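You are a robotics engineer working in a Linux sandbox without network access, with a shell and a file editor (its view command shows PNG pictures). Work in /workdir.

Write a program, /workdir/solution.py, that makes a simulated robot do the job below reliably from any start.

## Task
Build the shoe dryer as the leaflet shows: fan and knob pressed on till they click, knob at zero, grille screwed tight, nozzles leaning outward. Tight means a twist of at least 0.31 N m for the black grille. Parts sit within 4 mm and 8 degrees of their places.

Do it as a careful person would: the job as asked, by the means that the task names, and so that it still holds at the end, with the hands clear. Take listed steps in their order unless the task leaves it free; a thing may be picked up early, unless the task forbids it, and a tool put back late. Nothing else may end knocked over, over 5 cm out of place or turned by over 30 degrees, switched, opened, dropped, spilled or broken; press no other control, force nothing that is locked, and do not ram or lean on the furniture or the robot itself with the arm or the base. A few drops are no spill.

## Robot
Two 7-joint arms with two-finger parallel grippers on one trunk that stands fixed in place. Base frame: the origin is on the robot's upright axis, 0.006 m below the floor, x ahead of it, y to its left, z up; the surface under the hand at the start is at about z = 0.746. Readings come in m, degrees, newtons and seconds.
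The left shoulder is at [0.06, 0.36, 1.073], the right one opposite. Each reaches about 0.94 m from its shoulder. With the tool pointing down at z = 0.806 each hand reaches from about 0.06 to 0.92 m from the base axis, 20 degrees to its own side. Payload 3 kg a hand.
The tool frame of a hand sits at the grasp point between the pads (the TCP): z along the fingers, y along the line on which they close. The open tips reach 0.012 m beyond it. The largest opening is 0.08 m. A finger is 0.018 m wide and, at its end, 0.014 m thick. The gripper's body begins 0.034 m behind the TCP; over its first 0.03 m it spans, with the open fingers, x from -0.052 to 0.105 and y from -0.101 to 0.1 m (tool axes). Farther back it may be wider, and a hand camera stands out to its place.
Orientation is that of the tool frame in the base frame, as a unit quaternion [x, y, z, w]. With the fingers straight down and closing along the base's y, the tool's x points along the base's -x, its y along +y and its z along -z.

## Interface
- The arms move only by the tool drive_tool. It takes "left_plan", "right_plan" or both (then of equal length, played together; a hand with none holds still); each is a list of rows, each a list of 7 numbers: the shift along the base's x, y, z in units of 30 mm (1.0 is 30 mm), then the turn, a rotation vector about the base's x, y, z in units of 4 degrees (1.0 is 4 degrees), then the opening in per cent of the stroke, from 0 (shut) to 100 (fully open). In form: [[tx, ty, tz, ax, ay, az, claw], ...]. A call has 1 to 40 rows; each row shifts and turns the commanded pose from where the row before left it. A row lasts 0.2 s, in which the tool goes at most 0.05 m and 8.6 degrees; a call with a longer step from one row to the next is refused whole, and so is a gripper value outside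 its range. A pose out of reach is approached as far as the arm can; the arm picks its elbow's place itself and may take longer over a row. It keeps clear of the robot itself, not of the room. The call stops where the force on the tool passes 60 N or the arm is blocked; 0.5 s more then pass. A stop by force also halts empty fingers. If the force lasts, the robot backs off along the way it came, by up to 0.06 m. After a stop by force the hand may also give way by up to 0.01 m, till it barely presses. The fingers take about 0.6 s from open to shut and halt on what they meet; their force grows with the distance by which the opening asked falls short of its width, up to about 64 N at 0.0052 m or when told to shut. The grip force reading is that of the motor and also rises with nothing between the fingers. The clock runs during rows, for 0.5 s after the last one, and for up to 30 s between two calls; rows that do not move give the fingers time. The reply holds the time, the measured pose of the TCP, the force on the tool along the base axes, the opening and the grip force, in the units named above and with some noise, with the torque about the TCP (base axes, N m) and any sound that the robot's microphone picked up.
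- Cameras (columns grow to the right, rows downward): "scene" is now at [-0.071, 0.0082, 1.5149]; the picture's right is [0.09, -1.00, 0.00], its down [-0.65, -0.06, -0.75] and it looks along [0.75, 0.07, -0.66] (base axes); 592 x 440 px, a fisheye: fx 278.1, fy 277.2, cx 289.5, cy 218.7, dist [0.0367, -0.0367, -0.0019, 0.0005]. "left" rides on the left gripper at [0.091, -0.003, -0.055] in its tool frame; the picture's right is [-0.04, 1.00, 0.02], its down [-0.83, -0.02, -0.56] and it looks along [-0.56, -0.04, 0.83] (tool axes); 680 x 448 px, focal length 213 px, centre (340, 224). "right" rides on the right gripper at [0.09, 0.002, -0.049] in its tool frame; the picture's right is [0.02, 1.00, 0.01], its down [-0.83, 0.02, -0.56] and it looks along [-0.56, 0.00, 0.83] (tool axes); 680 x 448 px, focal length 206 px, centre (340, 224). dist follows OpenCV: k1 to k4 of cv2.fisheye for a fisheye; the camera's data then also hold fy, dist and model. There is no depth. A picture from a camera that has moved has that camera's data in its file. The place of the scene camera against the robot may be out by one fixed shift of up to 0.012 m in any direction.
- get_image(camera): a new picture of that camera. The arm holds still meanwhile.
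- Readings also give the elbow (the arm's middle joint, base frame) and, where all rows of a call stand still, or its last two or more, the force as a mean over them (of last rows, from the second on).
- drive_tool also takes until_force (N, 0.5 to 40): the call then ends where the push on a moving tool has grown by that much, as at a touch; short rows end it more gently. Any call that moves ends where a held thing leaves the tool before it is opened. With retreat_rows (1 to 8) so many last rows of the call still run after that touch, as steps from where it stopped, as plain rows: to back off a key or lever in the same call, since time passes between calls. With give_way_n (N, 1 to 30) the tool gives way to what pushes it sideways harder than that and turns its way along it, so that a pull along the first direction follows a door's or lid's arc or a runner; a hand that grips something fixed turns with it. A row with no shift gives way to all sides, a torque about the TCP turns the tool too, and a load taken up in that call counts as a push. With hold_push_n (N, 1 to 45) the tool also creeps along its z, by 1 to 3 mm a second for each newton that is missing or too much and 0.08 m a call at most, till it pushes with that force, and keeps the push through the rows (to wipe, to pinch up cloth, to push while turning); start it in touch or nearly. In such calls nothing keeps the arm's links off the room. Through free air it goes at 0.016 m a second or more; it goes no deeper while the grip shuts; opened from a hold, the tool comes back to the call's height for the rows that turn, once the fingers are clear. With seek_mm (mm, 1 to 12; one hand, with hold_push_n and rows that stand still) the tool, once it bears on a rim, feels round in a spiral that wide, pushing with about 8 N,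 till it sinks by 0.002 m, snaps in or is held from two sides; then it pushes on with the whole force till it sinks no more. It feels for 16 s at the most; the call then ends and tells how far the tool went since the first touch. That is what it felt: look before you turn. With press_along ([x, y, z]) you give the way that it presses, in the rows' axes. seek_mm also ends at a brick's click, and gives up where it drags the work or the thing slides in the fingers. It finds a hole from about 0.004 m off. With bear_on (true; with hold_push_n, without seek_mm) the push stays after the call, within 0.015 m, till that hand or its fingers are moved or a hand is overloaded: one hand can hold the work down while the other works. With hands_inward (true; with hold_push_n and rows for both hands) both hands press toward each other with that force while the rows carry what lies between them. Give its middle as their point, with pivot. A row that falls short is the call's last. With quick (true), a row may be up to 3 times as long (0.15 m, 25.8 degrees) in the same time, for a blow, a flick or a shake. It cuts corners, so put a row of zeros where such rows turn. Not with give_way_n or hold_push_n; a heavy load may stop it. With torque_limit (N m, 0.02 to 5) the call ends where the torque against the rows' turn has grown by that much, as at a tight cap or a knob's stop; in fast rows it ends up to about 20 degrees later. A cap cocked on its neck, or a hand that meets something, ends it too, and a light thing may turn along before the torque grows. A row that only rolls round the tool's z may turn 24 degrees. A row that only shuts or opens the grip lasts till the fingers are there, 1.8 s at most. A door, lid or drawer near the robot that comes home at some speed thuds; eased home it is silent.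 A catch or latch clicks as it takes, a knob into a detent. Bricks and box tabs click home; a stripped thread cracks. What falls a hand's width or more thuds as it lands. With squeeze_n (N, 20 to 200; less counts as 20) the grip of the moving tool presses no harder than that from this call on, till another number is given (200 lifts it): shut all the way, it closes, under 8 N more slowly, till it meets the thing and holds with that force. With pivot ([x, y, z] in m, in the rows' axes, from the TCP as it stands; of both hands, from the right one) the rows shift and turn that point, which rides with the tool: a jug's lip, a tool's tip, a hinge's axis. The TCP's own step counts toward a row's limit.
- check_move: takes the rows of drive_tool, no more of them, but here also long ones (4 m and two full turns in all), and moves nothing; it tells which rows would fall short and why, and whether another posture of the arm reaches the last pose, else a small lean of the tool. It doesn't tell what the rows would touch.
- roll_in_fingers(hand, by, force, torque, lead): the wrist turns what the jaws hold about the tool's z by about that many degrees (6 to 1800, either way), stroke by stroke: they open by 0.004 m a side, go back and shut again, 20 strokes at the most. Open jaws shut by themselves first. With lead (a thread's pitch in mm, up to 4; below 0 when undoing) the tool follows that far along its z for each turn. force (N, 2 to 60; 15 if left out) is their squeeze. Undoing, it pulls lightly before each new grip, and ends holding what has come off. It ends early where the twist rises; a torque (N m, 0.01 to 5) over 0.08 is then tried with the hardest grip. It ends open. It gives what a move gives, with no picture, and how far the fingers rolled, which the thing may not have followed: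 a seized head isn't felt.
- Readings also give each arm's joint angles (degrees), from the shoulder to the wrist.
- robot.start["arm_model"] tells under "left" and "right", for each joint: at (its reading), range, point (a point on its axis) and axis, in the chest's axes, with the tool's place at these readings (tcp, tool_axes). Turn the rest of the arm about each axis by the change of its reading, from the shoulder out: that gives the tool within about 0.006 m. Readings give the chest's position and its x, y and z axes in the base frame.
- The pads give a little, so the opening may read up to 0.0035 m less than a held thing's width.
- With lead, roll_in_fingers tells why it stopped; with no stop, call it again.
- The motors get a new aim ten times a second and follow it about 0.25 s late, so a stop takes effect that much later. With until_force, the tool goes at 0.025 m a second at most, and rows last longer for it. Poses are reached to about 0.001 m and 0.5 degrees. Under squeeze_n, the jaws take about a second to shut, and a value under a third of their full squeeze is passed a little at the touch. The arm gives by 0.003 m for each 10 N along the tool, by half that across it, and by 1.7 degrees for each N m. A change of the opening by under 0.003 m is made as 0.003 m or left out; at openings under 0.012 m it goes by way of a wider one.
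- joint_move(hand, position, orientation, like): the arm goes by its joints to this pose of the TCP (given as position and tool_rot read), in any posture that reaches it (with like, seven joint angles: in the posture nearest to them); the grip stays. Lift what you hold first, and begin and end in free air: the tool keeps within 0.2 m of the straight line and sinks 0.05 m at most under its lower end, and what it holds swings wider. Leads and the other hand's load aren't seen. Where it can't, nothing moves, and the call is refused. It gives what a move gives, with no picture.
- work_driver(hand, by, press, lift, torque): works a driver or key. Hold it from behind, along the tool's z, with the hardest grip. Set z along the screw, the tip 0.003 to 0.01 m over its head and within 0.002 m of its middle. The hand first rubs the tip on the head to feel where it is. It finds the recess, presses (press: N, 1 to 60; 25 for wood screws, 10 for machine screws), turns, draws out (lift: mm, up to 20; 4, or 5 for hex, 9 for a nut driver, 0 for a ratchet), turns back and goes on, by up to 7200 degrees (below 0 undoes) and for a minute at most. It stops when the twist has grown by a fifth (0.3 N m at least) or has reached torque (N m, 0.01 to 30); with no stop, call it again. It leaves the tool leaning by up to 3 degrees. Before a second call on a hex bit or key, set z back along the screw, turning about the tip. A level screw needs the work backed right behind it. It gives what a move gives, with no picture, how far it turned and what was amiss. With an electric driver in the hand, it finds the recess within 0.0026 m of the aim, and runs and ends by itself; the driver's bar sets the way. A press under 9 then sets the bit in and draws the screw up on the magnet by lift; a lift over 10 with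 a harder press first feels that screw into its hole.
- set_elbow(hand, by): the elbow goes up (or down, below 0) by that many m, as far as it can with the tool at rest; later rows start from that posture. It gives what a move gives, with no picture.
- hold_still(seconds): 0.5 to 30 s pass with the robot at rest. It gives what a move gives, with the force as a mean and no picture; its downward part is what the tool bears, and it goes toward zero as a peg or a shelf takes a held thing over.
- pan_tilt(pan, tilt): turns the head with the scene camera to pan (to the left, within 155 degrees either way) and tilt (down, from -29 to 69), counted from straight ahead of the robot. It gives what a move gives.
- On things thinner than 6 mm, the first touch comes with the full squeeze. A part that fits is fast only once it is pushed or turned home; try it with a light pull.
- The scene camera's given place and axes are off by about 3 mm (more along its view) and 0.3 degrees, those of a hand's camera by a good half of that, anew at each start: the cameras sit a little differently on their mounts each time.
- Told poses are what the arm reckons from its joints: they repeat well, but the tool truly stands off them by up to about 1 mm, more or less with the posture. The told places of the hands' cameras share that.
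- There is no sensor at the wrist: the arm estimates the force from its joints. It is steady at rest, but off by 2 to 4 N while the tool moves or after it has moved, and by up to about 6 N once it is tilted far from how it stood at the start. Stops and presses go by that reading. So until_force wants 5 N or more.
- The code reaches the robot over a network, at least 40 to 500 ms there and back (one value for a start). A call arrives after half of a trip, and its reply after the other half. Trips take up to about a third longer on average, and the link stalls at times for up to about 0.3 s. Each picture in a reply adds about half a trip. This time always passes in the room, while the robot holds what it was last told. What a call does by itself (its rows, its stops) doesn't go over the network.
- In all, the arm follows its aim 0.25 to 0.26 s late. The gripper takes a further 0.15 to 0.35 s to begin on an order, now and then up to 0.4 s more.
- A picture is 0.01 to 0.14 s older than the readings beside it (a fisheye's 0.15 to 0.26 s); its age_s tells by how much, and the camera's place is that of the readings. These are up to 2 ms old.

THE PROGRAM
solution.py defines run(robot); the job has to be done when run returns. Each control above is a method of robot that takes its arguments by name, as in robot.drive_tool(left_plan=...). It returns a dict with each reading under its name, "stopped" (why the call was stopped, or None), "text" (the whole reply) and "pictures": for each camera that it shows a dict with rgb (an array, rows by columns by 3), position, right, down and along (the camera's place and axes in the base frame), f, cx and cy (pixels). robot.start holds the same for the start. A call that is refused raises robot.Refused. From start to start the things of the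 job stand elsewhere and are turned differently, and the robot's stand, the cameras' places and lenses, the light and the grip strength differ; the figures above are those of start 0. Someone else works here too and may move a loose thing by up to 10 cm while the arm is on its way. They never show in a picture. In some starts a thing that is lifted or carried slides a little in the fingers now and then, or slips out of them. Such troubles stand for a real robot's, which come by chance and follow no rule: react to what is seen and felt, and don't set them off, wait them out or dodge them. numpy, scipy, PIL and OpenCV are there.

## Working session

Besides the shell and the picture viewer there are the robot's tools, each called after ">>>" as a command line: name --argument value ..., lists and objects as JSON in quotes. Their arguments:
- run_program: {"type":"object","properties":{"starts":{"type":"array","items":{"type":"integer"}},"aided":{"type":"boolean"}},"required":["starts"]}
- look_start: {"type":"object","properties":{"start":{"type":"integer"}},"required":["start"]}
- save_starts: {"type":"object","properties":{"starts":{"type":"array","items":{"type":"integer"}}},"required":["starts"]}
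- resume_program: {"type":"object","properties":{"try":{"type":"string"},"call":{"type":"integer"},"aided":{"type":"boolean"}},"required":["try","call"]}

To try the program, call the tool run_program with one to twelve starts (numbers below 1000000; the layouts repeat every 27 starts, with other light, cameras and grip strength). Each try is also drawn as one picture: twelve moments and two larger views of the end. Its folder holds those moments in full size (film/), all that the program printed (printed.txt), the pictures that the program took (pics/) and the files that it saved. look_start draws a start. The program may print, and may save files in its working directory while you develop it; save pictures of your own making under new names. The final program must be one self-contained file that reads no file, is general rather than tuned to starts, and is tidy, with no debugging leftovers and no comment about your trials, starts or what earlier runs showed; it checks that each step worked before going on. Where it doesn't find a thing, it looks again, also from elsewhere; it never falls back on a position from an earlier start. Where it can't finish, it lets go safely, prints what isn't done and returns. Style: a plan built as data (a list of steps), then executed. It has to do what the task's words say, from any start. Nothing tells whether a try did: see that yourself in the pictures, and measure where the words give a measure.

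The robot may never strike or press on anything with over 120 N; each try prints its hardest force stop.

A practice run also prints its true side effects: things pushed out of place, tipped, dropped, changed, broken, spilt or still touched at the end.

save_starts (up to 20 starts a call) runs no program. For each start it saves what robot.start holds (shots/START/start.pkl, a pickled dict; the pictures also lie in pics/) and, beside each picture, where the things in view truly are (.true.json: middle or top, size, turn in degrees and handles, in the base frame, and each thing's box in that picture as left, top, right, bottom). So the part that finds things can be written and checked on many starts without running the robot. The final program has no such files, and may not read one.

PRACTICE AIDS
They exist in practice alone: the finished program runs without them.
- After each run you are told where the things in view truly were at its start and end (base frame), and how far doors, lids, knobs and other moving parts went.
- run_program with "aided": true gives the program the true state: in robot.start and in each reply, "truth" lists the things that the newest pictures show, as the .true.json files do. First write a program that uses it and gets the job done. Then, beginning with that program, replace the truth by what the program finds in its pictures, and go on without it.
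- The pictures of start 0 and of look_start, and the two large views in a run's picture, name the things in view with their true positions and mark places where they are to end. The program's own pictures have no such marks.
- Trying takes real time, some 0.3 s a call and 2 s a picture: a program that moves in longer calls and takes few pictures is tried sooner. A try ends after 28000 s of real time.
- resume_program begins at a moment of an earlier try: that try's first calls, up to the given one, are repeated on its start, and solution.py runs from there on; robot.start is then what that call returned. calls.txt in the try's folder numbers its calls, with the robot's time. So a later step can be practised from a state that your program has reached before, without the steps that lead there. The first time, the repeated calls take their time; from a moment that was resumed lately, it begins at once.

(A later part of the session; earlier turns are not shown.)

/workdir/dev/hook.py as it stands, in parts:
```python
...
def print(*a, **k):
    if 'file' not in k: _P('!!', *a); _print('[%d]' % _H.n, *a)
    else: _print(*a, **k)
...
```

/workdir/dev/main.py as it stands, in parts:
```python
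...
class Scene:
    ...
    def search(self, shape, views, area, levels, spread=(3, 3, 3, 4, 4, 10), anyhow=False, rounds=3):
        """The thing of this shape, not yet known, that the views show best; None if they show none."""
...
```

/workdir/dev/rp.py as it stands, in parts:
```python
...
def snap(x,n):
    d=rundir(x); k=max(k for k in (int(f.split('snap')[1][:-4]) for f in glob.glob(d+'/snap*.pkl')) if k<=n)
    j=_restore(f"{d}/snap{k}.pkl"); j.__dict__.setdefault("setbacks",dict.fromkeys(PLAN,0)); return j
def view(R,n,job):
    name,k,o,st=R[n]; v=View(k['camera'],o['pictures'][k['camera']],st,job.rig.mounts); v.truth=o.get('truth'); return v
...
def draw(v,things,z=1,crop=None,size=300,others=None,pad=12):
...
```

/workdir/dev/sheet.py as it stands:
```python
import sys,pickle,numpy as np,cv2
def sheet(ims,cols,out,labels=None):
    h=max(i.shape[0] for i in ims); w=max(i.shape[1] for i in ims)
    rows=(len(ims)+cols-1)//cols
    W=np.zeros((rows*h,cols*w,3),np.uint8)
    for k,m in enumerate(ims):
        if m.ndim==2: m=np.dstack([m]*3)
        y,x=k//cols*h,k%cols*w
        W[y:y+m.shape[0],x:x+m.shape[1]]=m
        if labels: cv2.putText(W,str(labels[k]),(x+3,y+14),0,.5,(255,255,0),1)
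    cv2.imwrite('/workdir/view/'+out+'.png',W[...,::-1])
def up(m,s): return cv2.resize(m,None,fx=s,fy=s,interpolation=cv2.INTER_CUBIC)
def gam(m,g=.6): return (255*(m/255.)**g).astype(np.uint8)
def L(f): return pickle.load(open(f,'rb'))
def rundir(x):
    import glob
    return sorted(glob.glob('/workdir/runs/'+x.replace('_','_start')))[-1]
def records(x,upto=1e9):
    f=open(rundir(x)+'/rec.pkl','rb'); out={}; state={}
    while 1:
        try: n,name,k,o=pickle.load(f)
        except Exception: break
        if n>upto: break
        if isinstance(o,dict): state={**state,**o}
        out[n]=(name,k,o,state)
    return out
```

View /workdir/view/a.png

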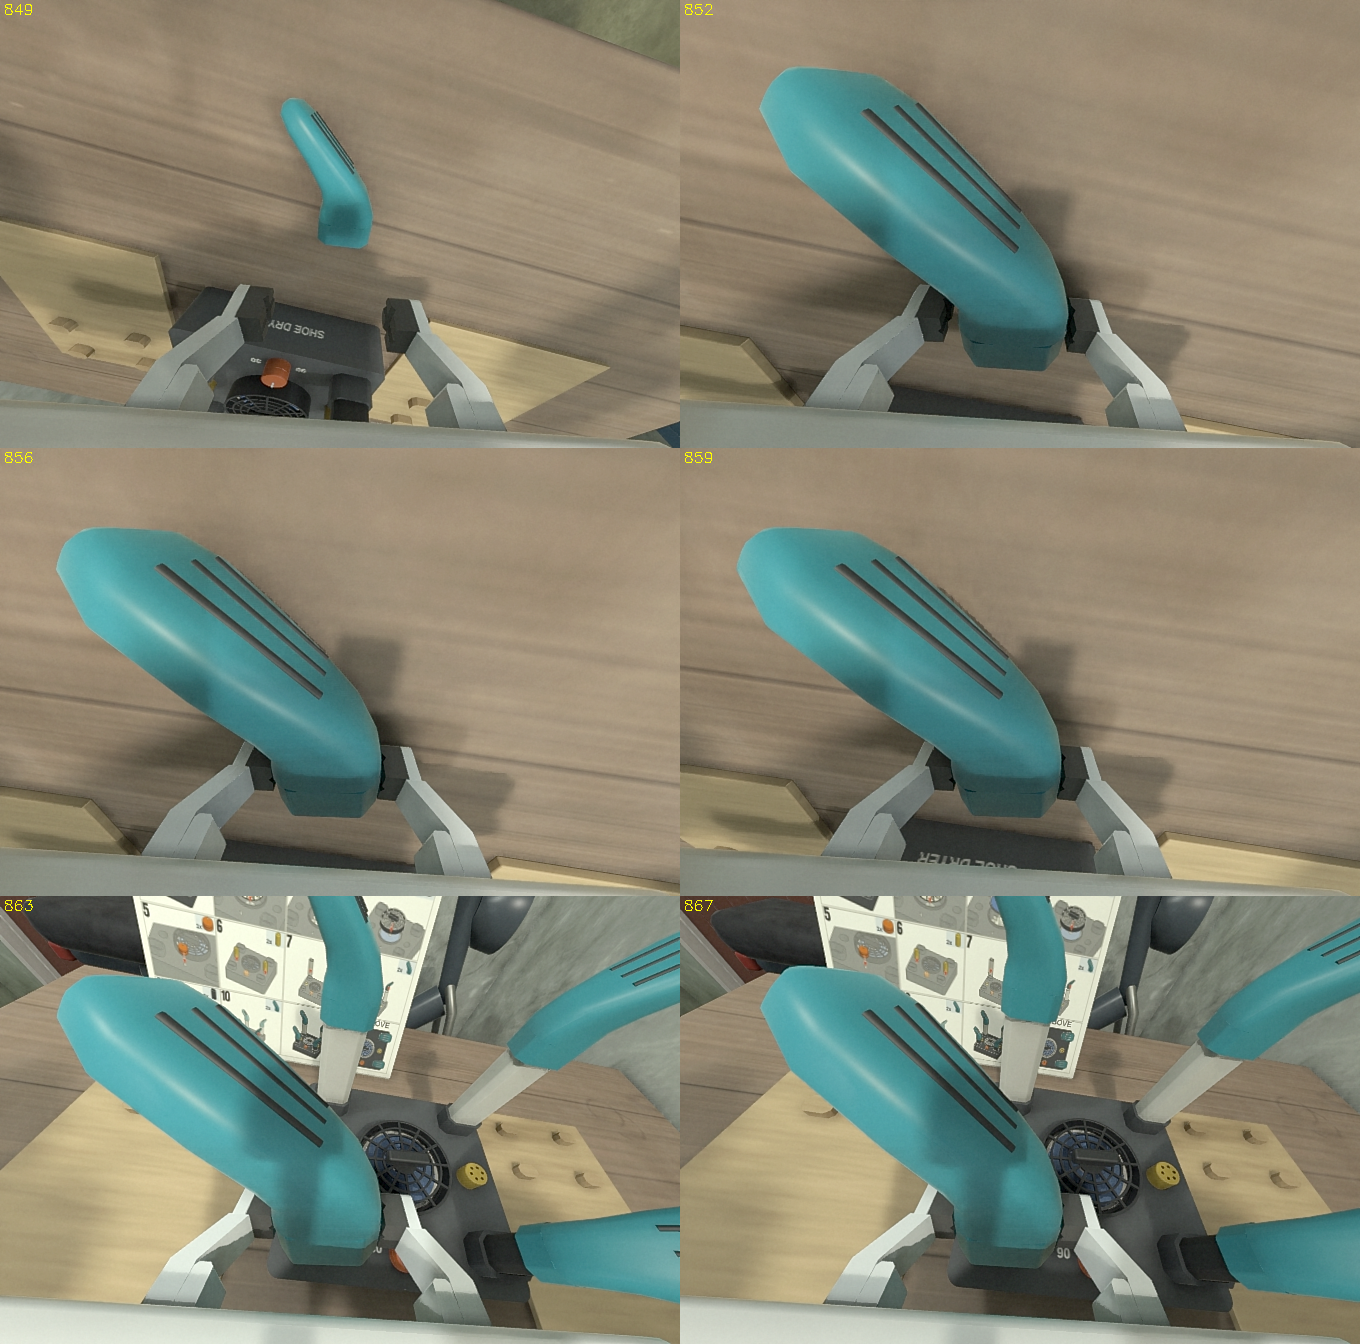

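```bash
cd /workdir/dev; sed -n 841,930p ../runs/064_start155/log.txt | cut -c1-150; cat rp.py | head -80
```

```text
== STEP first high nozzle 1 call 621 t 874.8 cpu 165
  622 t877 L fly/travel/drive  1 [ 0.1  0.  19.8] -> [855.9 316.9 948.6] F [-1.2 -1.   0.1] Tz -0.09 w0.0 E9
  623 t879 L fly/travel/drive  4 [-85.6  42.  104.3] -> [ 771.   357.1 1053.4] F [-0.6 -1.3  0.2] Tz -0.1 w0.0 E10
  624 t881 L fly/travel/drive  4 [-136.1   32.6   73.1] -> [ 634.6  390.2 1126.1] F [-0.5 -2.1  0. ] Tz 0.03 w0.0 E0
  625 t883 L fly/travel/drive  4 [-153.8   13.2   12.9] -> [ 481.   403.3 1138.8] F [-1.5 -1.1  1.3] Tz -0.13 w0.0 E20
  626 t884 L fly/travel/drive  4 [-140.8   -4.5  -43.3] -> [ 339.9  399.3 1095.6] F [-1.4 -1.6  0.2] Tz -0.16 w0.0 E42
  627 t887 L withdraw/park/straighten joint 1 [0 0 0] hand=left position=[0.34, 0.3992122664871532, 1.09] orientation=[0.0, 1.0, 0.0, 6.12323399573676
  628 t889 L fly/travel/drive  4 [126.2  -1.   60.7] -> [ 465.4  399.  1151.2] F [-1.8 -1.3  1. ] Tz -0.13 w79.8 E43
  629 t890 L fly/travel/drive  4 [139.2  -5.8   3.4] -> [ 605.   392.6 1154.6] F [-2.7 -1.2  0.4] Tz -0.04 w79.8 E6
  630 t892 L fly/travel/drive  4 [128.5 -12.6 -46.1] -> [ 733.3  380.3 1108.3] F [-1.9 -1.2  1.7] Tz -0.03 w79.8 E22
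  631 t894 L fly/travel/drive  4 [ 96.3 -19.9 -92.6] -> [ 830.2  359.7 1015.4] F [-3.3 -0.9  1.1] Tz -0.04 w79.8 E17
  632 img left look_around/look_at/look
  633 t896 L fly/travel/drive  5 [-10.8 -22.3 -12.3] -> [ 819.2  337.5 1003.6] F [-0.6 -0.2  1.2] Tz -0.1 w79.8 E37
  634 t898 L fly/travel/drive  5 [-22.6 -32.3 -13.6] -> [796.9 305.7 989.3] F [-2.6 -0.6  0.5] Tz -0.05 w79.8 E60
  635 img left look_around/look_at/look
  636 t900 L fly/travel/drive  5 [ 29.7 -28.   10.8] -> [826.8 277.6 999.6] F [-2.8 -0.4  1.3] Tz -0.17 w79.8 E62
  637 t901 L fly/travel/drive  6 [  9.6 -23.5  10.6] -> [ 835.8  254.1 1011.5] F [-1.8 -1.6  1.5] Tz -0.16 w79.8 E42
  638 img left look_around/look_at/look
      follow nozzle 0.6 [ 0.8  0.3  0.1  0.4 -0.   0.2]  
      follow nozzle 0.62 [ 0.9 -0.3  0.  -0.1 -0.1 -0.3]  
      follow nozzle 0.5 [ 0.8 -0.6  0.7  0.1 -0.   0.5]  
      follow cartridge 0.84 [ 0.  -0.1  0.5  0.2 -0.1 -0. ]  
      follow long duct 0.5 [ 0.1 -0.3  0.2 -0.  -0.3  0.1]  
      search nozzle (array([888.8, 302.8, 801.8]), '')
  ROUTE nozzle [765.1 328.6 808.3] pick left g17 lean5 set_down left g17 lean5
  639 t910 L approach/travel/drive  11 [-22.   30.4 -44.5] -> [813.5 284.7 965.7] F [-1.  -1.5  1. ] Tz -0.12 w54.7 E50
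  640 t913 L approach/travel/drive  11 [-49.2  31.9 -66.7] -> [765.5 316.3 899.8] F [-0.4 -1.6  2.1] Tz -0.07 w54.7 E30
  641 t914 L travel/reach/drive  1 [-0.2  0.  -5. ] -> [764.9 316.2 894.6] F [-2.  -1.2  2. ] Tz -0.05 w54.7 E30
  642 img left approach/watch/look
      follow nozzle 0.78 [0.2 0.3 0.  0.  0.  0. ]  
  643 t915 L approach/reach/drive  1 [  0.2   0.3 -17. ] -> [764.6 315.8 877.7] F [-2.1 -1.5  0.5] Tz -0.02 w54.7 E35
  644 t917 L approach/lower/drive  10 [  0.1   0.2 -45.5] until_force=6 -> [765.3 316.2 831.5] F [-2.3 -1.2  0.9] Tz -0.1 w54.7 E35
      short -0.7
  645 img left approach/watch/look
      follow nozzle 0.71 [-0.1  0.3  0.1  0.2 -0.   0.1]  
  647 t921 L take_hold/close_on/grip  1 [0. 0. 0.] -> [765.2 316.3 831.6] F [-2.3 -1.   0.6] Tz -0.07 w45.8 E35
  648 img left lifts_alone/watch/look
      held nozzle 0.71 0.69 [ 0.2  0.5  0.   0.1  0.  -0.5] 
  649 t922 L lifts_alone/reach/drive  3 [ 0.1 -0.2 16.7] -> [764.9 316.5 848. ] F [-0.1 -0.3  0. ] Tz -0.14 w45.8 E34
  651 img left lifts_alone/watch/look
      held nozzle 0.7 0.66 [ 0.2 -0.2  0.1 -0.   0.   0.1] 
      LOAD 0.6 stays 0.46 nozzle free foot 7.1 []
  652 t925 L carry/travel/drive  3 [-88.2 -47.2   7.9] -> [676.6 268.7 856.8] F [-0.8 -0.6  1.5] Tz -0.16 w45.8 E39
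  653 t926 L carry/travel/drive  3 [-108.4  -28.1    0.5] -> [567.9 240.8 856.7] F [-0.9 -1.6  0.9] Tz -0.16 w45.8 E38
  654 t928 L carry/travel/drive  4 [-121.8   -5.8   -6.3] -> [446.2 235.1 850.9] F [ 0.  -1.3  0.3] Tz -0.05 w45.8 E11
  655 img left set_down/watch/look
      held nozzle 0.73 0.72 [-0.1 -0.2  0.   0.1  0.  -0.7] 
  656 t929 L set_down/reach/drive  1 [ -0.1  -0.1 -12. ] -> [446.4 234.8 838.9] F [-1.7 -1.2  1.6] Tz -0.13 w45.8 E17
  657 t931 L set_down/lower/drive  5 [ -0.    0.  -22.1] until_force=6 -> [446.7 234.3 824.2] F [-1.8 -1.2  1.4] Tz -0.13 w45.8 E23 stopped in row 5 (
      short 7.5
  658 t932 L release/lift_off/grip  1 [0. 0. 0.] -> [446.3 234.8 824.2] F [-1.3 -0.9  0. ] Tz -0.15 w55.9 E23
  659 t933 L lift_off/back_out/drive  6 [-0.3  0.3 63.1] -> [445.6 236.1 887.4] F [-0.9 -0.5  0.6] Tz -0.17 w55.9 E6
  660 img left set_down/watch/look
      follow nozzle 0.74 [ 0.2 -0.4 -0.2  0.1  0.1 -0.1]  
  ROUTE nozzle [888.8 302.8 801.8] pick left g611 lean21 set_down left g611 lean21
  661 t936 L approach/travel/drive  4 [141.8  -8.4  17.7] -> [587.8 227.  904.8] F [-2.9 -0.8  1.1] Tz -0.2 w28.8 E30
  662 t937 L approach/travel/drive  4 [136.9  13.3  27.8] -> [725.2 239.8 932.5] F [-1.4 -1.2  0.4] Tz -0.14 w28.8 E48
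  663 t939 L approach/travel/drive  5 [108.5  34.4   2.4] -> [833.2 275.3 935.3] F [-2.  -0.5  0. ] Tz -0.02 w28.8 E41
  664 t941 L approach/travel/drive  3 [ 72.4  48.7 -50.8] -> [905.8 322.2 884.4] F [-3.  -0.7  1.1] Tz 0.02 w28.8 E23
  665 t942 L travel/reach/drive  1 [-0.   0.3 -5.9] -> [905.7 322.7 878.2] F [-3.1 -2.5  0.7] Tz 0.15 w28.8 E23
  666 img left approach/watch/look
      follow nozzle 0.48 [ 0.7  0.9 -0.6 -0.  -0.1 -0.6]  
  667 t943 L approach/reach/drive  1 [  1.5  -4.3 -17.4] -> [907.5 318.7 862.1] F [-2.9 -1.3  0.9] Tz 0.06 w28.8 E20
  668 t944 L approach/reach/drive  1 [-0.1  0.  -0.3] -> [907.2 318.3 860.9] F [-2.6 -1.3  0.8] Tz 0.08 w28.8 E20
  669 t946 L approach/lower/drive  7 [  1.4  -8.9 -32.4] until_force=6 -> [908.9 309.8 828.8] F [-2.  -1.4  1.4] Tz 0.01 w28.8 E18
      short 0.3
  670 img left approach/watch/look
      follow nozzle 0.51 [ 0.2  0.  -0.7 -0.2 -0.1 -0. ]  
  672 t948 L take_hold/close_on/grip  1 [0. 0. 0.] -> [908.7 309.7 828.8] F [-1.9 -1.5  1.5] Tz 0.01 w20.2 E17
  673 img left lifts_alone/watch/look
      held nozzle 0.55 0.49 [-0.6  0.5 -0.1 -0.1  0.   0.9] 
  674 t950 L lifts_alone/reach/drive  3 [ 0.  -0.1 17.2] -> [908.8 310.  845.9] F [-2.9 -1.1 -0.4] Tz 0.03 w20.2 E19
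  676 img left lifts_alone/watch/look
      held nozzle 0.55 0.55 [ 0.1  0.   0.1  0.1 -0.  -0.1] 
      LOAD 1.4 stays 0.35 nozzle free foot 6.9 []
  677 t954 L carry/travel/drive  3 [ 0.2  0.1 53.8] -> [908.8 309.4 901. ] F [-3.1 -1.2 -0.3] Tz 0.05 w20.2 E20
  678 t956 L carry/travel/drive  7 [ -79.  -116.9  140. ] -> [ 828.9  193.6 1039.7] F [-1.5 -0.6  0.7] Tz -0.04 w20.2 E24
  679 t958 L carry/travel/drive  7 [-131.5  -91.2  -80.7] -> [697.4 102.2 958.8] F [-1.1 -1.4  0.9] Tz 0.03 w20.0 E20
  680 t960 L carry/travel/drive  6 [-148.4  -37.8  -47.2] -> [549.3  65.1 911.1] F [-0.7 -1.3  0.8] Tz -0.23 w20.0 E2
  681 t962 L carry/travel/drive  6 [-158.3   12.1  -64.8] -> [391.   76.7 846.8] F [-0.1 -0.2  0.2] Tz -0.27 w20.0 E7
  682 img left set_down/watch/look
      held nozzle 0.55 0.54 [-0.3 -0.1 -0.1 -0.   0.   0.1] 
  683 t963 L set_down/reach/drive  1 [  0.4  -0.1 -11.6] -> [391.4  76.6 835.1] F [-0.5 -0.4  1.5] Tz -0.18 w20.0 E7
  684 t964 L set_down/lower/drive  5 [  0.  -0. -22.] until_force=6 -> [391.1  76.6 820.2] F [ 0.1 -1.6  0.8] Tz -0.3 w20.0 E9 stopped in row 5 (left 
      short 6.9
  685 t965 L release/lift_off/grip  1 [0. 0. 0.] -> [391.1  76.6 820.2] F [ 0.1 -1.5  0.7] Tz -0.3 w30.1 E9
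  686 t967 L lift_off/back_out/drive  5 [  8.9 -10.4  49. ] -> [401.   65.7 869.7] F [-0.4 -1.3  0.5] Tz -0.27 w30.1 E7
  687 img left set_down/watch/look
      follow nozzle 0.21 [ 6.6  1.6  0.1  0.  -0.   0.2]  
  ROUTE nozzle [435.8 241.2 801. ] pick right g44 lean10 insert right g44 lean10
"""replay helpers: job=replay('014_10',snap,upto) runs the current code on recorded replies"""
import os; os.environ['OMP_NUM_THREADS']='1'; os.environ['OPENBLAS_NUM_THREADS']='1'
import sys,glob,time,pickle
from sheet import *
exec(compile(open('/workdir/dev/main.py').read(),'/workdir/dev/main.py','exec'))
exec(open('/workdir/dev/hook.py').read().split("_lk = likeness")[0])
_s=open('/workdir/dev/hook.py').read(); exec(_s[_s.index('def _restore'):_s.index("_wrap(Job, 'prepare'")])
np.set_printoptions(precision=2)
def snap(x,n):
    d=rundir(x); k=max(k for k in (int(f.split('snap')[1][:-4]) for f in glob.glob(d+'/snap*.pkl')) if k<=n)
    j=_restore(f"{d}/snap{k}.pkl"); j.__dict__.setdefault("setbacks",dict.fromkeys(PLAN,0)); return j
def view(R,n,job):
    name,k,o,st=R[n]; v=View(k['camera'],o['pictures'][k['camera']],st,job.rig.mounts); v.truth=o.get('truth'); return v
def true_thing(v,shape,near):
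    c=[x for x in v.truth if _tn(shape.name) in x['name']]; x=min(c,key=lambda x:norm(np.array(x['centre'])*1000-near))
    return Thing(shape,shift(*np.array(x['centre'])*1000)@turn(z=x['yaw'])@shift(*-shape.middle))
def draw(v,things,z=1,crop=None,size=300,others=None,pad=12):
    lo=np.zeros(2,int); m=gam(v.rgb,.7)
    if crop is not None:
        uv=v.pixel(moved(v.inward@crop.pose,crop.shape.corners)); lo=np.clip(uv.min(0)-pad,0,[650,420]).astype(int); hi=np.clip(uv.max(0)+pad,lo+20,[680,448]).astype(int)
        m=m[lo[1]:hi[1],lo[0]:hi[0]]; z=size/max(hi-lo)
    m=cv2.resize(m,None,fx=z,fy=z,interpolation=cv2.INTER_CUBIC)
    for t in things:
        o=Outline(t,v,[x for x in (others or things) if x is not t],0)
        for q in (v.pixel(o.points)-lo+.5)*z-.5: cv2.circle(m,tuple(np.round(q).astype(int).tolist()),0 if z<2.5 else 1,(255,0,0) if t.shape.name!='knob' else (0,0,255),-1)
    return m
```

```bash
cd /workdir; cat src/p2.py
```

```text
# -------------------------------------------------------------------------------------------------------- vision

HANDS = ("left", "right")


def tool_pose(reading, hand):
    turned = Rotation.from_quat(reading[hand + "_tool_rot"]).as_rotvec(degrees=True)
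    return frame([*np.multiply(reading[hand + "_position"], 1000), *turned])


def gripper_faces(opening):
    """The fingers and the gripper's body in the tool frame, a little oversize: what they hide from a camera."""
    finger = loft([oblong(-13, 13, 8, 29, -38), oblong(-12, 12, 12, 28, -20), oblong(-11, 11, 4, 18, -8),
                   oblong(-11, 11, 1.5, 18, -7), oblong(-11, 11, 1.5, 16, 14)]) + (0, opening / 2, 0)
    return np.concatenate([finger, finger * (-1, -1, 1), block(-21, 21, -102, 102, -70, -33)])


def ramp(value, start, end):
    return np.clip((value - start) / (end - start), 0, 1)


def closed(image, size):
    return cv2.morphologyEx(image, cv2.MORPH_CLOSE, np.ones((size, size)))


class View:
    """A picture of a hand camera. mounts holds for each camera how it truly sits against its told place."""

    def __init__(self, hand, picture, reading, mounts):
        self.hand, self.mounts, self.rgb = hand, mounts, np.asarray(picture["rgb"])
        axes = Rotation.from_matrix(np.transpose([picture[key] for key in ("right", "down", "along")]))
        self.told = frame([*np.multiply(picture["position"], 1000), *axes.as_rotvec(degrees=True)])
        self.focus, self.centre = picture["f"], np.array([picture["cx"], picture["cy"]]) - 0.5
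        self.light = cv2.GaussianBlur((self.rgb.astype(np.float32) / 255) ** 2.2, (0, 0), 0.6)
        self.tool, self.opening = tool_pose(reading, hand), reading[hand + "_gripper_width"] * 1000
        self.grippers = np.concatenate([moved(tool_pose(reading, h), gripper_faces(reading[h + "_gripper_width"] * 1000))
                                        for h in HANDS])

    @property
    def inward(self):
        """From the base frame to the camera's."""
        return inv(self.told @ self.mounts[self.hand])

    def pixel(self, points):
        return self.centre + self.focus * points[..., :2] / np.maximum(points[..., 2:], 0.1)

    def shows(self, points):
        return (abs(self.pixel(points) - self.centre) < self.centre - 4).all(-1) & (points[..., 2] > 15)

    def sample(self, image, points):
        column, row = np.moveaxis(np.clip(self.pixel(points) + 0.5, 0, 2 * self.centre).astype(int), -1, 0)
        return image[row, column]

    def visible(self, points, things):
        """Which of these points in the camera's frame neither the things nor the grippers hide."""
        seen = self.shows(points)
        if seen.any():
            faces = moved(self.inward, np.concatenate([self.grippers] + [moved(t.pose, t.shape.faces) for t in things]))
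            spots, corners = self.pixel(points[seen]), self.pixel(faces)
            faces = faces[((corners.max(1) >= spots.min(0)) & (corners.min(1) <= spots.max(0))).all(1)]
            cones = inv(faces[np.linalg.det(faces) < -1e-3]).astype(np.float32)
            rays = (points[seen] * (1 - 1.2 / norm(points[seen], axis=1, keepdims=True))).astype(np.float32)
            a, b, c = (rays @ cones[:, :, k].T for k in range(3))
            seen[seen] = ~((a > 0) & (b > 0) & (c > 0) & (a + b + c > 1)).any(1)
        return seen

    def covered(self, things):
        """The pixels that these things and the grippers take up."""
        mask = np.zeros(self.rgb.shape[:2], np.uint8)
        inward = self.inward
        for points in [*moved(inward, self.grippers), *(moved(inward @ t.pose, t.shape.corners) for t in things)]:
            if (points[:, 2] > 5).sum() > 2:
                cv2.fillConvexPoly(mask, cv2.convexHull(self.pixel(points[points[:, 2] > 5]).round().astype(np.int32)), 1)
        return cv2.dilate(mask, np.ones((3, 3))) > 0

    @cached_property
    def grain(self):
        shade = np.log(self.light.mean(2) + 0.002)
        return np.clip(cv2.GaussianBlur(shade, (0, 0), 1) - cv2.GaussianBlur(shade, (0, 0), 2.5), -0.012, 0.012)

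    @cached_property
    def colours(self):
        """How well each pixel has each colour, with the fingers as white and the wood as the measure of brightness."""
        image = np.log(cv2.GaussianBlur(self.rgb.astype(np.float32), (0, 0), 0.8) + 6)
        fingers = lattice(9, np.outer((-1, 1), self.opening / 2 + np.arange(17, 23)).ravel(), range(-28, -16))
        white = np.median(self.sample(image, moved(self.inward @ self.tool, fingers)), 0)
        red, green, blue = np.moveaxis(image - white, -1, 0)
        warm = red - blue
        wood = warm >= np.clip(0.12, *np.percentile(warm, (45, 85)))
        tint = max(0.12, np.median(warm[wood]))
        dark, pale = red - np.median(red[wood]), blue - np.median(blue[wood])
        plain = ramp(warm, 0.8 * tint + 0.02, 0.45 * tint + 0.02) * ramp(green - red, 0.25, 0.12)
        sunk = red - closed(red, 45)
        black = ramp(dark + 1.5 * sunk - 0.6 * plain, -0.7, -1.4) * ramp(green - red, 0.3, 0.15)
        printed = ramp(cv2.morphologyEx(green, cv2.MORPH_GRADIENT, np.ones((13, 13))), 0.2, 0.4)
        reddish = red - green - 0.1 * (green - blue)
        return {"teal": ramp(green - red, 0.15, 0.35) * ramp(blue - green - 0.5 * (green - red), 0.05, -0.05),
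                "blue": ramp(blue - green, 0.08, 0.18) * ramp(blue - red, 0.2, 0.35),
                "orange": ramp(reddish, 0.28, 0.45),
                "yellow": ramp(warm - tint, 0.25, 0.55) * ramp(reddish, 0.45, 0.3),
                "white": plain * ramp(pale, -0.3, 0.05),
                "paper": closed(plain * printed * ramp(pale, -0.1, 0.25), 21),
                "grey": plain * ramp(dark, -0.1, -0.35),
                "black": closed(black, 5)}


class Outline:
    """Points along the visible edges of a thing, and the edges that the picture has across each of them."""

    def __init__(self, thing, view, others, reach):
        shape, self.view = thing.shape, view
        pose = view.inward @ thing.pose
        ends = moved(pose, shape.edges)
        facing = np.einsum("ekj,ej->ek", shape.flanks @ pose[:3, :3].T, ends[:, 0]) < 0
        ends = ends[((facing[:, 0] != facing[:, 1]) | (shape.sharp & facing[:, 0])) & (ends[..., 2] > 15).all(1)]
        runs = view.pixel(ends[:, 1]) - view.pixel(ends[:, 0])
        lengths = np.clip(norm(runs, axis=1), 1e-9, 600)
        marks = np.arange(1, lengths.sum() - 1, max(2.5, lengths.sum() / 1500))
        edge = np.searchsorted(np.cumsum(lengths), marks)
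        left = ((np.cumsum(lengths)[edge] - marks) / lengths[edge])[:, None]
        points = ends[edge, 0] * left + ends[edge, 1] * (1 - left)
        seen = np.flatnonzero(view.visible(points, [thing, *others]))
        seen = seen[np.unique(view.pixel(points[seen]) // 2 @ (1, 1000), return_index=True)[1]]  # each spot counts once
        self.points, along = points[seen], runs[edge[seen]]
        if not len(self.points):
            return
        along /= norm(along, axis=1, keepdims=True)
        across = along[:, ::-1] * (1, -1)
        depth = self.points[:, 2:]
        self.slope = np.hstack([across, -(across * self.points[:, :2]).sum(1, keepdims=True) / depth]) * view.focus / depth
        self.zoom = view.focus / np.median(depth)
        self.reach = int(np.clip(reach * self.zoom + 3, 4, 40))
        steps = np.arange(-self.reach - 1, self.reach + 1.1, 0.5)
        lines = view.pixel(self.points)[:, None] + across[:, None] * steps[:, None]
        strips = [cv2.remap(view.light, (lines + k * along[:, None]).astype(np.float32), None, cv2.INTER_CUBIC,
                            borderMode=cv2.BORDER_REPLICATE) for k in (-1, 0, 1)]
        light = sum(strips) / 3
        rise = norm(light[:, 2:] - light[:, :-2], axis=2)
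        before, here, after = rise[:, :-2], rise[:, 1:-1], rise[:, 2:]
        peak = (here >= before) & (here > after)
        askew = norm(strips[2] - strips[0], axis=2)[:, 2:-2] / 2
        contrast = (here - askew) / (abs(light[:, 2:-2]).mean(2) + 0.0015) ** 0.8
        self.strength = peak * np.sqrt(ramp(contrast, 0.037, 0.31))
        self.offset = steps[2:-2] + peak * 0.25 * (after - before) / np.maximum(2 * here - before - after, 1e-9)

    def motion(self, anchor):
        """Pixels that each point goes across its edge for each mm and degree of a change in the frame anchor."""
        to_anchor = inv(self.view.inward @ anchor)
        slope = self.slope @ to_anchor[:3, :3].T
        return np.hstack([slope, np.radians(np.cross(moved(to_anchor, self.points), slope))])

    def swelling(self, middle):
        """Pixels that each point goes across its edge as the thing grows about this middle."""
        return (self.slope * (self.points - moved(self.view.inward, middle))).sum(1, keepdims=True)

    def pull(self, expected, blur):
        """For each point, the weight of the picture's edges near the expected offset and their mean offset."""
        weights = self.strength * np.exp(-0.5 * ((self.offset - expected[:, None]) / blur) ** 2)
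        total = weights.sum(1) + 1e-9
        return total / (total + 0.3), (weights * self.offset).sum(1) / total

    def merit(self, expected, blur):
        """How much edge each column of expected offsets meets."""
        kernel = np.exp(-0.5 * (np.arange(-12, 13) / 2 / blur) ** 2)[None]
        response = np.minimum(cv2.filter2D(self.strength, -1, kernel, borderType=cv2.BORDER_CONSTANT), 1)
        response[:, [0, -1]] = 0
        index = np.clip(2 * (expected + self.reach) + 0.5, 0, response.shape[1] - 1).astype(int)
        return np.take_along_axis(response, index, 1).sum(0)


def outlines(thing, views, others, reach):
    found = [Outline(thing, view, others, reach) for view in views]
    return [outline for outline in found if len(outline.points) > 8]


def best_guess(lines, motions, spread):
    """The change within the spread that puts the outlines on the most edge, by a search that narrows down."""
    guesses, count = np.zeros((1, 6)), sum(map(len, motions))
    for width, brood, blur in ((1, 1500, 1.6), (0.4, 40, 1.3), (0.2, 30, 1), (0.08, 30, 0.7)):
        guesses = np.concatenate([guesses, np.repeat(guesses, brood, 0)])
        guesses[len(guesses) // (brood + 1):] += RANDOM.normal(0, width * spread, (len(guesses) // (brood + 1) * brood, 6))
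        merit = sum(line.merit(motion @ guesses.T, blur) for line, motion in zip(lines, motions)) / count
        guesses = guesses[np.argsort(0.002 * ((guesses / spread) ** 2).sum(1) - merit)[:12]]
    return guesses[0]


def least_squares(lines, motions, change, spread, prior, blurs):
    for blur in blurs:
        weights, offsets = np.hstack([line.pull(motion @ change, blur) for line, motion in zip(lines, motions)])
        rows = np.concatenate(motions)
        change = np.linalg.solve(rows.T * weights @ rows + np.diag(spread ** -2.0),
                                 rows.T @ (weights * offsets) + prior / spread ** 2)
    return change


def fit(thing, views, others, spread, anchor=None, search=True):
    """The thing with its edges laid on the pictures'. spread: how far it may be off, in the frame anchor."""
    anchor = shift(*thing.middle) if anchor is None else anchor
    spread, total = np.maximum(spread, 1e-3), np.zeros(6)
    fitted = Thing(thing.shape, thing.pose)
    for wide in (search, False):
        reach = 2.5 * (spread[:3].max() + np.radians(spread[3:].max()) * thing.shape.radius / 2)
        lines = outlines(fitted, views, others, reach if wide else 1)
        if not lines:
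            break
        motions = [line.motion(anchor) for line in lines]
        change = best_guess(lines, motions, spread) if wide else np.zeros(6)
        motions = [np.hstack([motion, line.swelling(fitted.middle)]) for line, motion in zip(lines, motions)]
        change = least_squares(lines, motions, np.append(change, 0), np.append(0.7 * spread, 0.3 / thing.shape.radius),
                               np.append(-total, 0), (1.2, 1, 0.8, 0.6, 0.5, 0.5))[:6]
        fitted.pose = anchor @ frame(change) @ inv(anchor) @ fitted.pose
        total += change
    return fitted


def likeness(thing, views, others, coloured=1):
    """From 0 to 1, how well the pictures show the thing; None where it is hidden. coloured: how much its colour counts."""
    lines = outlines(thing, views, others, 0)
    if sum(len(line.points) for line in lines) <= 0.3 * sum(len(line.points) for line in outlines(thing, views, [], 0)):
        return None
    edges = np.concatenate([(line.strength * np.exp(-line.offset ** 2 / max(1, line.zoom))).max(1) for line in lines])
    colour = [[0.5]]
    for view in (line.view for line in lines if coloured):
        points = moved(view.inward @ thing.pose, thing.shape.skin[:400])
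        colour.append(view.sample(view.colours[thing.shape.kind.colour], points[view.visible(points, [thing, *others])]))
    return edges.mean() * (1 - coloured * ramp(np.concatenate(colour).mean(), 0.5, 0.05))


def marking(thing, views, others):
    """How clearly the light and the dark marks of the thing are where they belong; 0 where they are hidden."""
    total, marks = 0, np.array(thing.shape.kind.marks) * thing.shape.scale
    for view in views:
        pose = view.inward @ thing.pose
        points = moved(pose, marks)
        seen = view.visible(points.reshape(-1, 3), [thing, *others]).reshape(marks.shape[:3])
        shown = seen.mean(2).min(1) > 0.5
        if shown.any():
            shade = np.log(view.sample(view.light[..., 1], points[shown]) + 0.002)
            light, dark = np.average(shade, 2, seen[shown]).T
            spot = points[seen].mean(0)
            squarely = max(0, abs(pose[:3, 2] @ spot) / norm(spot) - 0.2)
            total += ((light - dark).max() - 0.12) * squarely * min(1, (250 / spot[2]) ** 2)
    return total


def ground_stays(part, before, after):
    """From 0 to 1, how clearly the wood grain around the part's foot is in the same place in both views."""
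    ground = part.pose[:3, 3] * (1, 1, 0) + lattice(range(-60, 61), range(-60, 61), part.foot)
    old, new = (moved(view.inward, ground) for view in (before, after))
    bare = cv2.erode(np.uint8(~before.covered([part])), np.ones((13, 13))) > 0
    telling = (before.shows(old) & before.shows(new) & before.sample(bare, old) & before.sample(bare, new)
               & (norm(before.pixel(old) - before.pixel(new), axis=1) > 2))
    if telling.sum() < 500:
        return 0
    return max(0, np.corrcoef(before.sample(before.grain, old[telling]), after.sample(after.grain, new[telling]))[0, 1])


def twins(thing, turns):
    return [thing] + [Thing(thing.shape, thing.pose @ thing.shape.about_middle(turn(*vector))) for vector in turns]


def as_marked(thing, views, others, bias):
    """The thing, turned so that its marks are where the pictures show them."""
    turns = thing.shape.kind.told_apart
    thing = max(twins(thing, turns), key=lambda twin: marking(twin, views, others) + bias(twin)) if turns else thing
    return fit(thing, views, others, (0.3, 0.3, 0.3, 0, 0, 6), thing.pose) if thing.shape.name == "knob" else thing


def calibrate(base, views, others):
    """The base with its true size and pose. Corrects the mounts of the cameras so that all views agree on it."""
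    spread = np.array([3, 3, 3, 0.05, 0.05, 1, 0.03] + [2, 2, 3, 0.25, 0.25, 0.25] * 2)
    mounts = views[0].mounts
    for blurs in ((2.5, 2.5, 2, 2, 1.5, 1.5), (1.5, 1.2, 1, 1, 0.8, 0.8), (0.7, 0.6, 0.5, 0.5)):
        lines, motions = outlines(base, views, others, 5), []
        for line in lines:
            motion = np.zeros((len(line.points), 19))
            motion[:, :7] = np.hstack([line.motion(base.pose), line.swelling(base.pose[:3, 3])])
            first = 7 + 6 * HANDS.index(line.view.hand)
            motion[:, first:first + 6] = -line.motion(inv(line.view.inward))
            motions.append(motion)
        level = np.degrees(np.cross((0, 0, 1), base.pose[2, :3]))
        prior = np.concatenate([np.zeros(3), level, [0], *(way(mounts[hand], np.eye(4)) for hand in HANDS)])
        change = least_squares(lines, motions, np.zeros(19), spread, prior, blurs)
        base = Thing(Shape("base", base.shape.scale * (1 + change[6])), base.pose @ frame(change[:6]))
        for hand, correction in zip(HANDS, change[7:].reshape(2, 6)):
            mounts[hand] = mounts[hand] @ frame(correction)
    return base


def sightings(shape, views, known, area, levels, tumbled=False):
    """Poses over the area and on one of the levels at which all views show the shape's colour, the best first."""
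    plain = ("white", "paper", "grey", "black")
    confusing = [t for t in known if t.shape.kind.colour in (plain if shape.kind.colour in plain else shape.kind.colour)]
    evidence = []
    for view in views:
        colour = view.colours[shape.kind.colour]
        weight = np.where(view.covered(known), colour, 1) * ~view.covered(confusing)
        weight[[0, -1]] = weight[:, [0, -1]] = 0
        evidence.append(np.dstack([colour * weight, weight]))

    def filled(points):
        total = sum(view.sample(image, moved(view.inward, points.reshape(-1, 3))) for view, image in zip(views, evidence))
        return ((total[:, 0] / (total[:, 1] + 0.5)) ** 3).reshape(points.shape[:-1])

    def dropped(poses, level):
        poses[:, 2, 3] = level - (poses[:, 2, :3] @ shape.corners.T).min(1)
        return poses, filled(moved(poses, shape.core)).mean(1) - filled(moved(poses, shape.halo)).mean(1)

    count, kept, brood = 1440, 24, 12
    seeds = lattice(*(np.arange(low, high, 7) for low, high in area), min(levels) + np.array([15, 40, 75]))
    chance = filled(seeds) ** 2 + 1e-12
    seeds = seeds[RANDOM.choice(len(seeds), count, p=chance / chance.sum())]
    rests = RANDOM.normal(0, 90, (count, 3)) if tumbled else np.resize(shape.kind.rests, (count, 3))
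    poses = shift(*seeds.T) @ turn(z=shape.kind.swing * RANDOM.uniform(-1, 1, count)) @ turn(*rests.T) @ shift(*-shape.middle)
    level = RANDOM.choice(levels, count)
    poses, merit = dropped(poses, level)
    best = merit.reshape(-1, kept).argmax(0) * kept + np.arange(kept)
    poses, level = poses[best], np.repeat(level[best], brood)
    for width in (1, 1, 0.7, 0.5, 0.35, 0.25, 0.15):
        spread = width * np.array([shape.radius / 7, shape.radius / 7, 0, 20 * tumbled, 20 * tumbled, 25])
        changes = RANDOM.normal(0, spread, (kept, brood, 6))
        changes[:, 0] = 0
        middles = shift(*moved(poses, shape.middle[None]).T).swapaxes(0, 1)
        poses, merit = dropped((middles @ frame(changes) @ inv(middles) @ poses[:, None]).reshape(-1, 4, 4), level)
        best = merit.reshape(kept, brood).argmax(1) + brood * np.arange(kept)
        poses, merit = poses[best], merit[best]
    found = []
    for k in np.argsort(-merit):
        body = moved(poses[k], shape.core)
        if merit[k] > max(0.03, 0.4 * merit.max()) and all(
                cKDTree(moved(t.pose, shape.skin[:1500])).query(body)[0].mean() > shape.radius / 12 for t in found):
            found.append(Thing(shape, poses[k]))
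    return found


def levelled(thing):
    """The thing tipped about its middle into the nearest way in which it rests on a table."""
    ups = turn(*np.transpose(thing.shape.kind.rests))[:, 2, :3] @ thing.pose[:3, :3].T
    up = max((*ups, *-ups), key=lambda axis: axis[2])
    tip = np.cross(up, (0, 0, 1))
    tip *= angle(up, np.eye(3)[2]) / (norm(tip) + 1e-12) * (up[2] > 0.98)
    return Thing(thing.shape, shift(*thing.middle) @ turn(*tip) @ shift(*-thing.middle) @ thing.pose)


def recognise(guess, views, others, spread):
    """The best fit near a guess, of all the turns in which the thing looks alike, and its likeness."""
    shape = guess.shape
    views = sorted((v for v in views if v.shows(moved(v.inward, guess.middle))[0]),
                   key=lambda v: norm(v.told[:3, 3] - guess.middle))[:5]
    others = [t for t in others if norm(t.middle - guess.middle) < t.shape.radius + shape.radius + 120]

    def best_of(things):
        return max(((likeness(thing, views, others) or 0, thing) for thing in things), key=lambda pair: pair[0])

    first = fit(guess, views, others, spread)
    thing = best_of([first] + [fit(twin, views, others, spread) for twin in twins(first, shape.kind.alike)])[1]
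    thing = as_marked(thing, views, others, lambda twin: 0.2 * twin.pose[2, 2])
    score, thing = best_of([thing, fit(thing, views, others, np.divide(spread, 2))])
    flat_score, flat = best_of([fit(levelled(thing), views, others, (1, 1, 1, 0, 0, 3), search=False)])
    tipped = norm(way(thing.pose, flat.pose)[3:5]) > 3.5 and score > flat_score + 0.04
    return (0.85 * score, thing) if tipped else (max(score, flat_score), flat)
```

```bash
cd /workdir/dev; cat > t155.py <<'E'
from rp import *
R=records('064_155'); j=snap('064_155',839)
n=[t for t in j.scene.loose if t.shape.name=='nozzle'][0]
print(n.pose, n.foot, j.scene.table)
ims=[];lab=[]
for c in (666,673,682,687,849,852):
    v=view(R,c,j); ims.append(draw(v,[n] if c>=687 else [])); lab.append(str(c))
sheet(ims,2,'a',lab)
E
python3 t155.py; sed -n 1,317p ../src/p1.py | grep -n "nozzle" 
```

```text
[[  0.15   0.53  -0.84 451.95]
 [ -0.99   0.13  -0.1  111.  ]
 [  0.06   0.84   0.54 765.13]
 [  0.     0.     0.     1.  ]] 749.6610215347063 749.5520843507569
42:    Step("first high nozzle", "nozzle", (86, 76, 180), 20, (0,), onto="second long duct"),
43:    Step("second high nozzle", "nozzle", (-86, 76, 180), 20, (180,), onto="first long duct"),
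46:    Step("first low nozzle", "nozzle", (86, -76, 120), 20, (0,), onto="second short duct"),
47:    Step("second low nozzle", "nozzle", (-86, -76, 120), 20, (180,), onto="first short duct"),
199:def nozzle_faces():
247:    "nozzle": Kind("teal", nozzle_faces(), (UPRIGHT, UPRIGHT, (0, -131, 0), (0, 75, 0), (87, 0, 0), (-87, 0, 0)),
```

View /workdir/view/a.png

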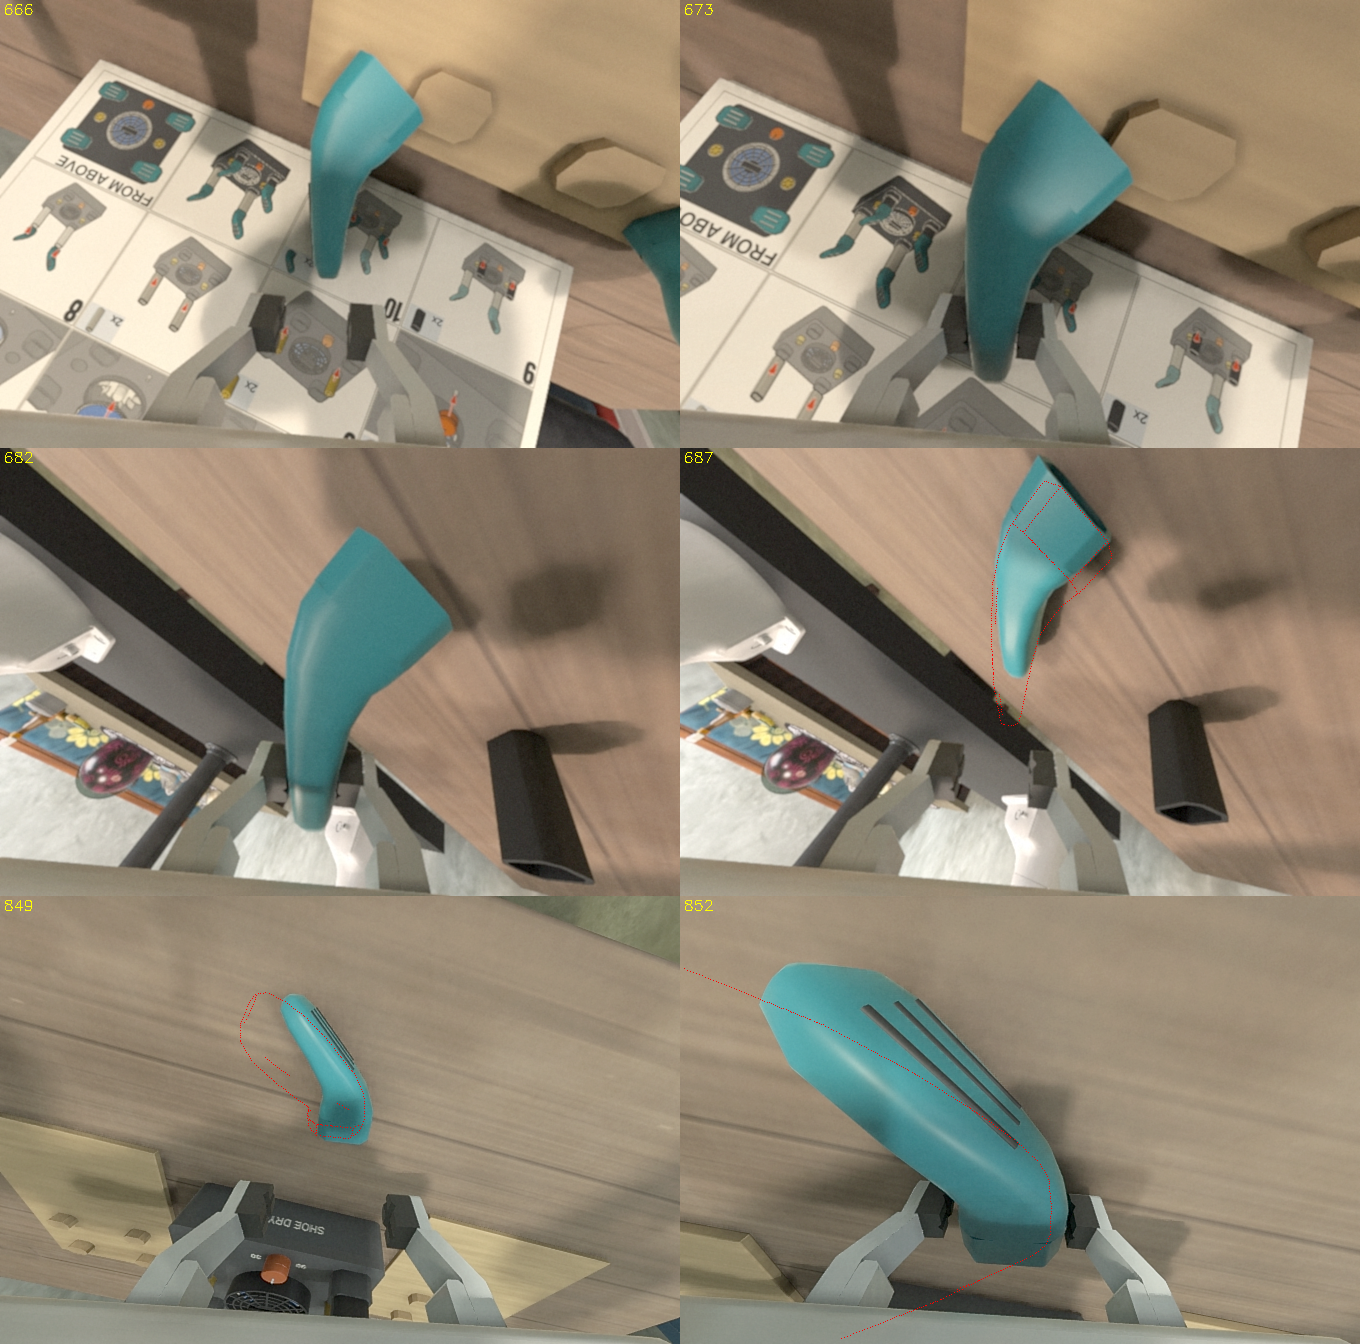

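```bash
cd /workdir/dev; cat > sd.py <<'E'
import glob,re,numpy as np
rows=[]
for f in sorted(glob.glob('../runs/0[456]*/log.txt')):
    L=open(f).read().split('\n')
    for i,l in enumerate(L):
        if 'set_down/watch/look' in l and i+1<len(L) and 'follow' in L[i+1]:
            m=re.search(r'follow ([a-z ]+) (\S+) \[(.*)\]',L[i+1]); 
            if m.group(2)=='None': continue
            d=np.array(m.group(3).split(),float)
            rows.append((float(m.group(2)),np.linalg.norm(d[:3]),abs(d[5]),m.group(1),f.split('/')[2],l.split()[0]))
print(len(rows))
for k in set(r[3] for r in rows):
    a=np.array([r[:3] for r in rows if r[3]==k]); print(k,len(a),np.percentile(a[:,0],(5,25,50)).round(2),np.percentile(a[:,1],(50,75,95)).round(1),np.percentile(a[:,2],(50,75,95)).round(1))
for r in sorted(rows,key=lambda r:-r[1])[:25]: print([round(x,2) if not isinstance(x,str) else x for x in r])
E
python3 sd.py
cat > rf.py <<'E'
import glob,re,numpy as np
out=[]
for f in sorted(glob.glob('../runs/0[56]*/log.txt')):
    last={}
    for l in open(f):
        m=re.search(r'^\s*(\d+) t\S+ ([LR]) (\S+) .*?-> \[(.*?)\] F \[(.*?)\]',l)
        if not m: continue
        F=np.array(m.group(5).split(),float); h=m.group(2)
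        if 'reach/drive' in m.group(3) and h in last and np.linalg.norm(F-last[h])>7 and np.linalg.norm(F)>7: out.append((f.split('/')[2],m.group(1),m.group(3),F,last[h]))
        last[h]=F
print(len(out))
for o in out[:70]: print(*o)
E
python3 rf.py
```

```text
15
051_start125 426 lifts_alone/reach/drive [-1.1 -1.3 -6.8] [-0.4 -3.6  2. ]
051_start125 638 lifts_alone/reach/drive [-0.9 -3.4 -6.4] [-0.5 -2.   4.5]
058_start1008 527 hand_over/reach/drive [-3.2  6.2  3.5] [1.6 0.2 0.9]
058_start1008 547 travel/reach/drive [ 3.1 -6.8  8.3] [ 1.2 -3.8 -2.9]
058_start1008 765 travel/reach/drive [ 5.7 -8.6 31.3] [ 4.6 -7.3 13.3]
058_start1008 766 travel/reach/drive [ 3.9 -7.3 47.4] [ 5.7 -8.6 31.3]
058_start1008 767 travel/reach/drive [ 6.3 -7.4 12. ] [ 3.9 -7.3 47.4]
058_start1105 762 lifts_alone/reach/drive [ 0.5  0.5 -7.2] [0.7 1.7 1.8]
058_start1105 804 lifts_alone/reach/drive [ 1.3  1.  -7.1] [0.4 1.3 0.7]
064_start155 864 insert/reach/drive [-1.6 -3.5 14. ] [-2.1 -2.4 -0.7]
064_start155 865 insert/reach/drive [-1.7 -3.6 26.3] [-1.6 -3.5 14. ]
064_start155 866 insert/reach/drive [-0.8 -3.4 38.1] [-1.7 -3.6 26.3]
064_start155 868 insert/reach/drive [ 0.7 -4.  51.6] [-0.8 -3.4 38.1]
064_start155 943 insert/reach/drive [-0.7 -1.3 10.6] [-2.5 -0.5 -1.8]
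064_start155 944 insert/reach/drive [-0.9 -0.6 20.5] [-0.7 -1.3 10.6]Traceback (most recent call last):
  File "/workdir/dev/sd.py", line 9, in <module>
    d=np.array(m.group(3).split(),float)
ValueError: could not convert string to float: '-0.4]'
```

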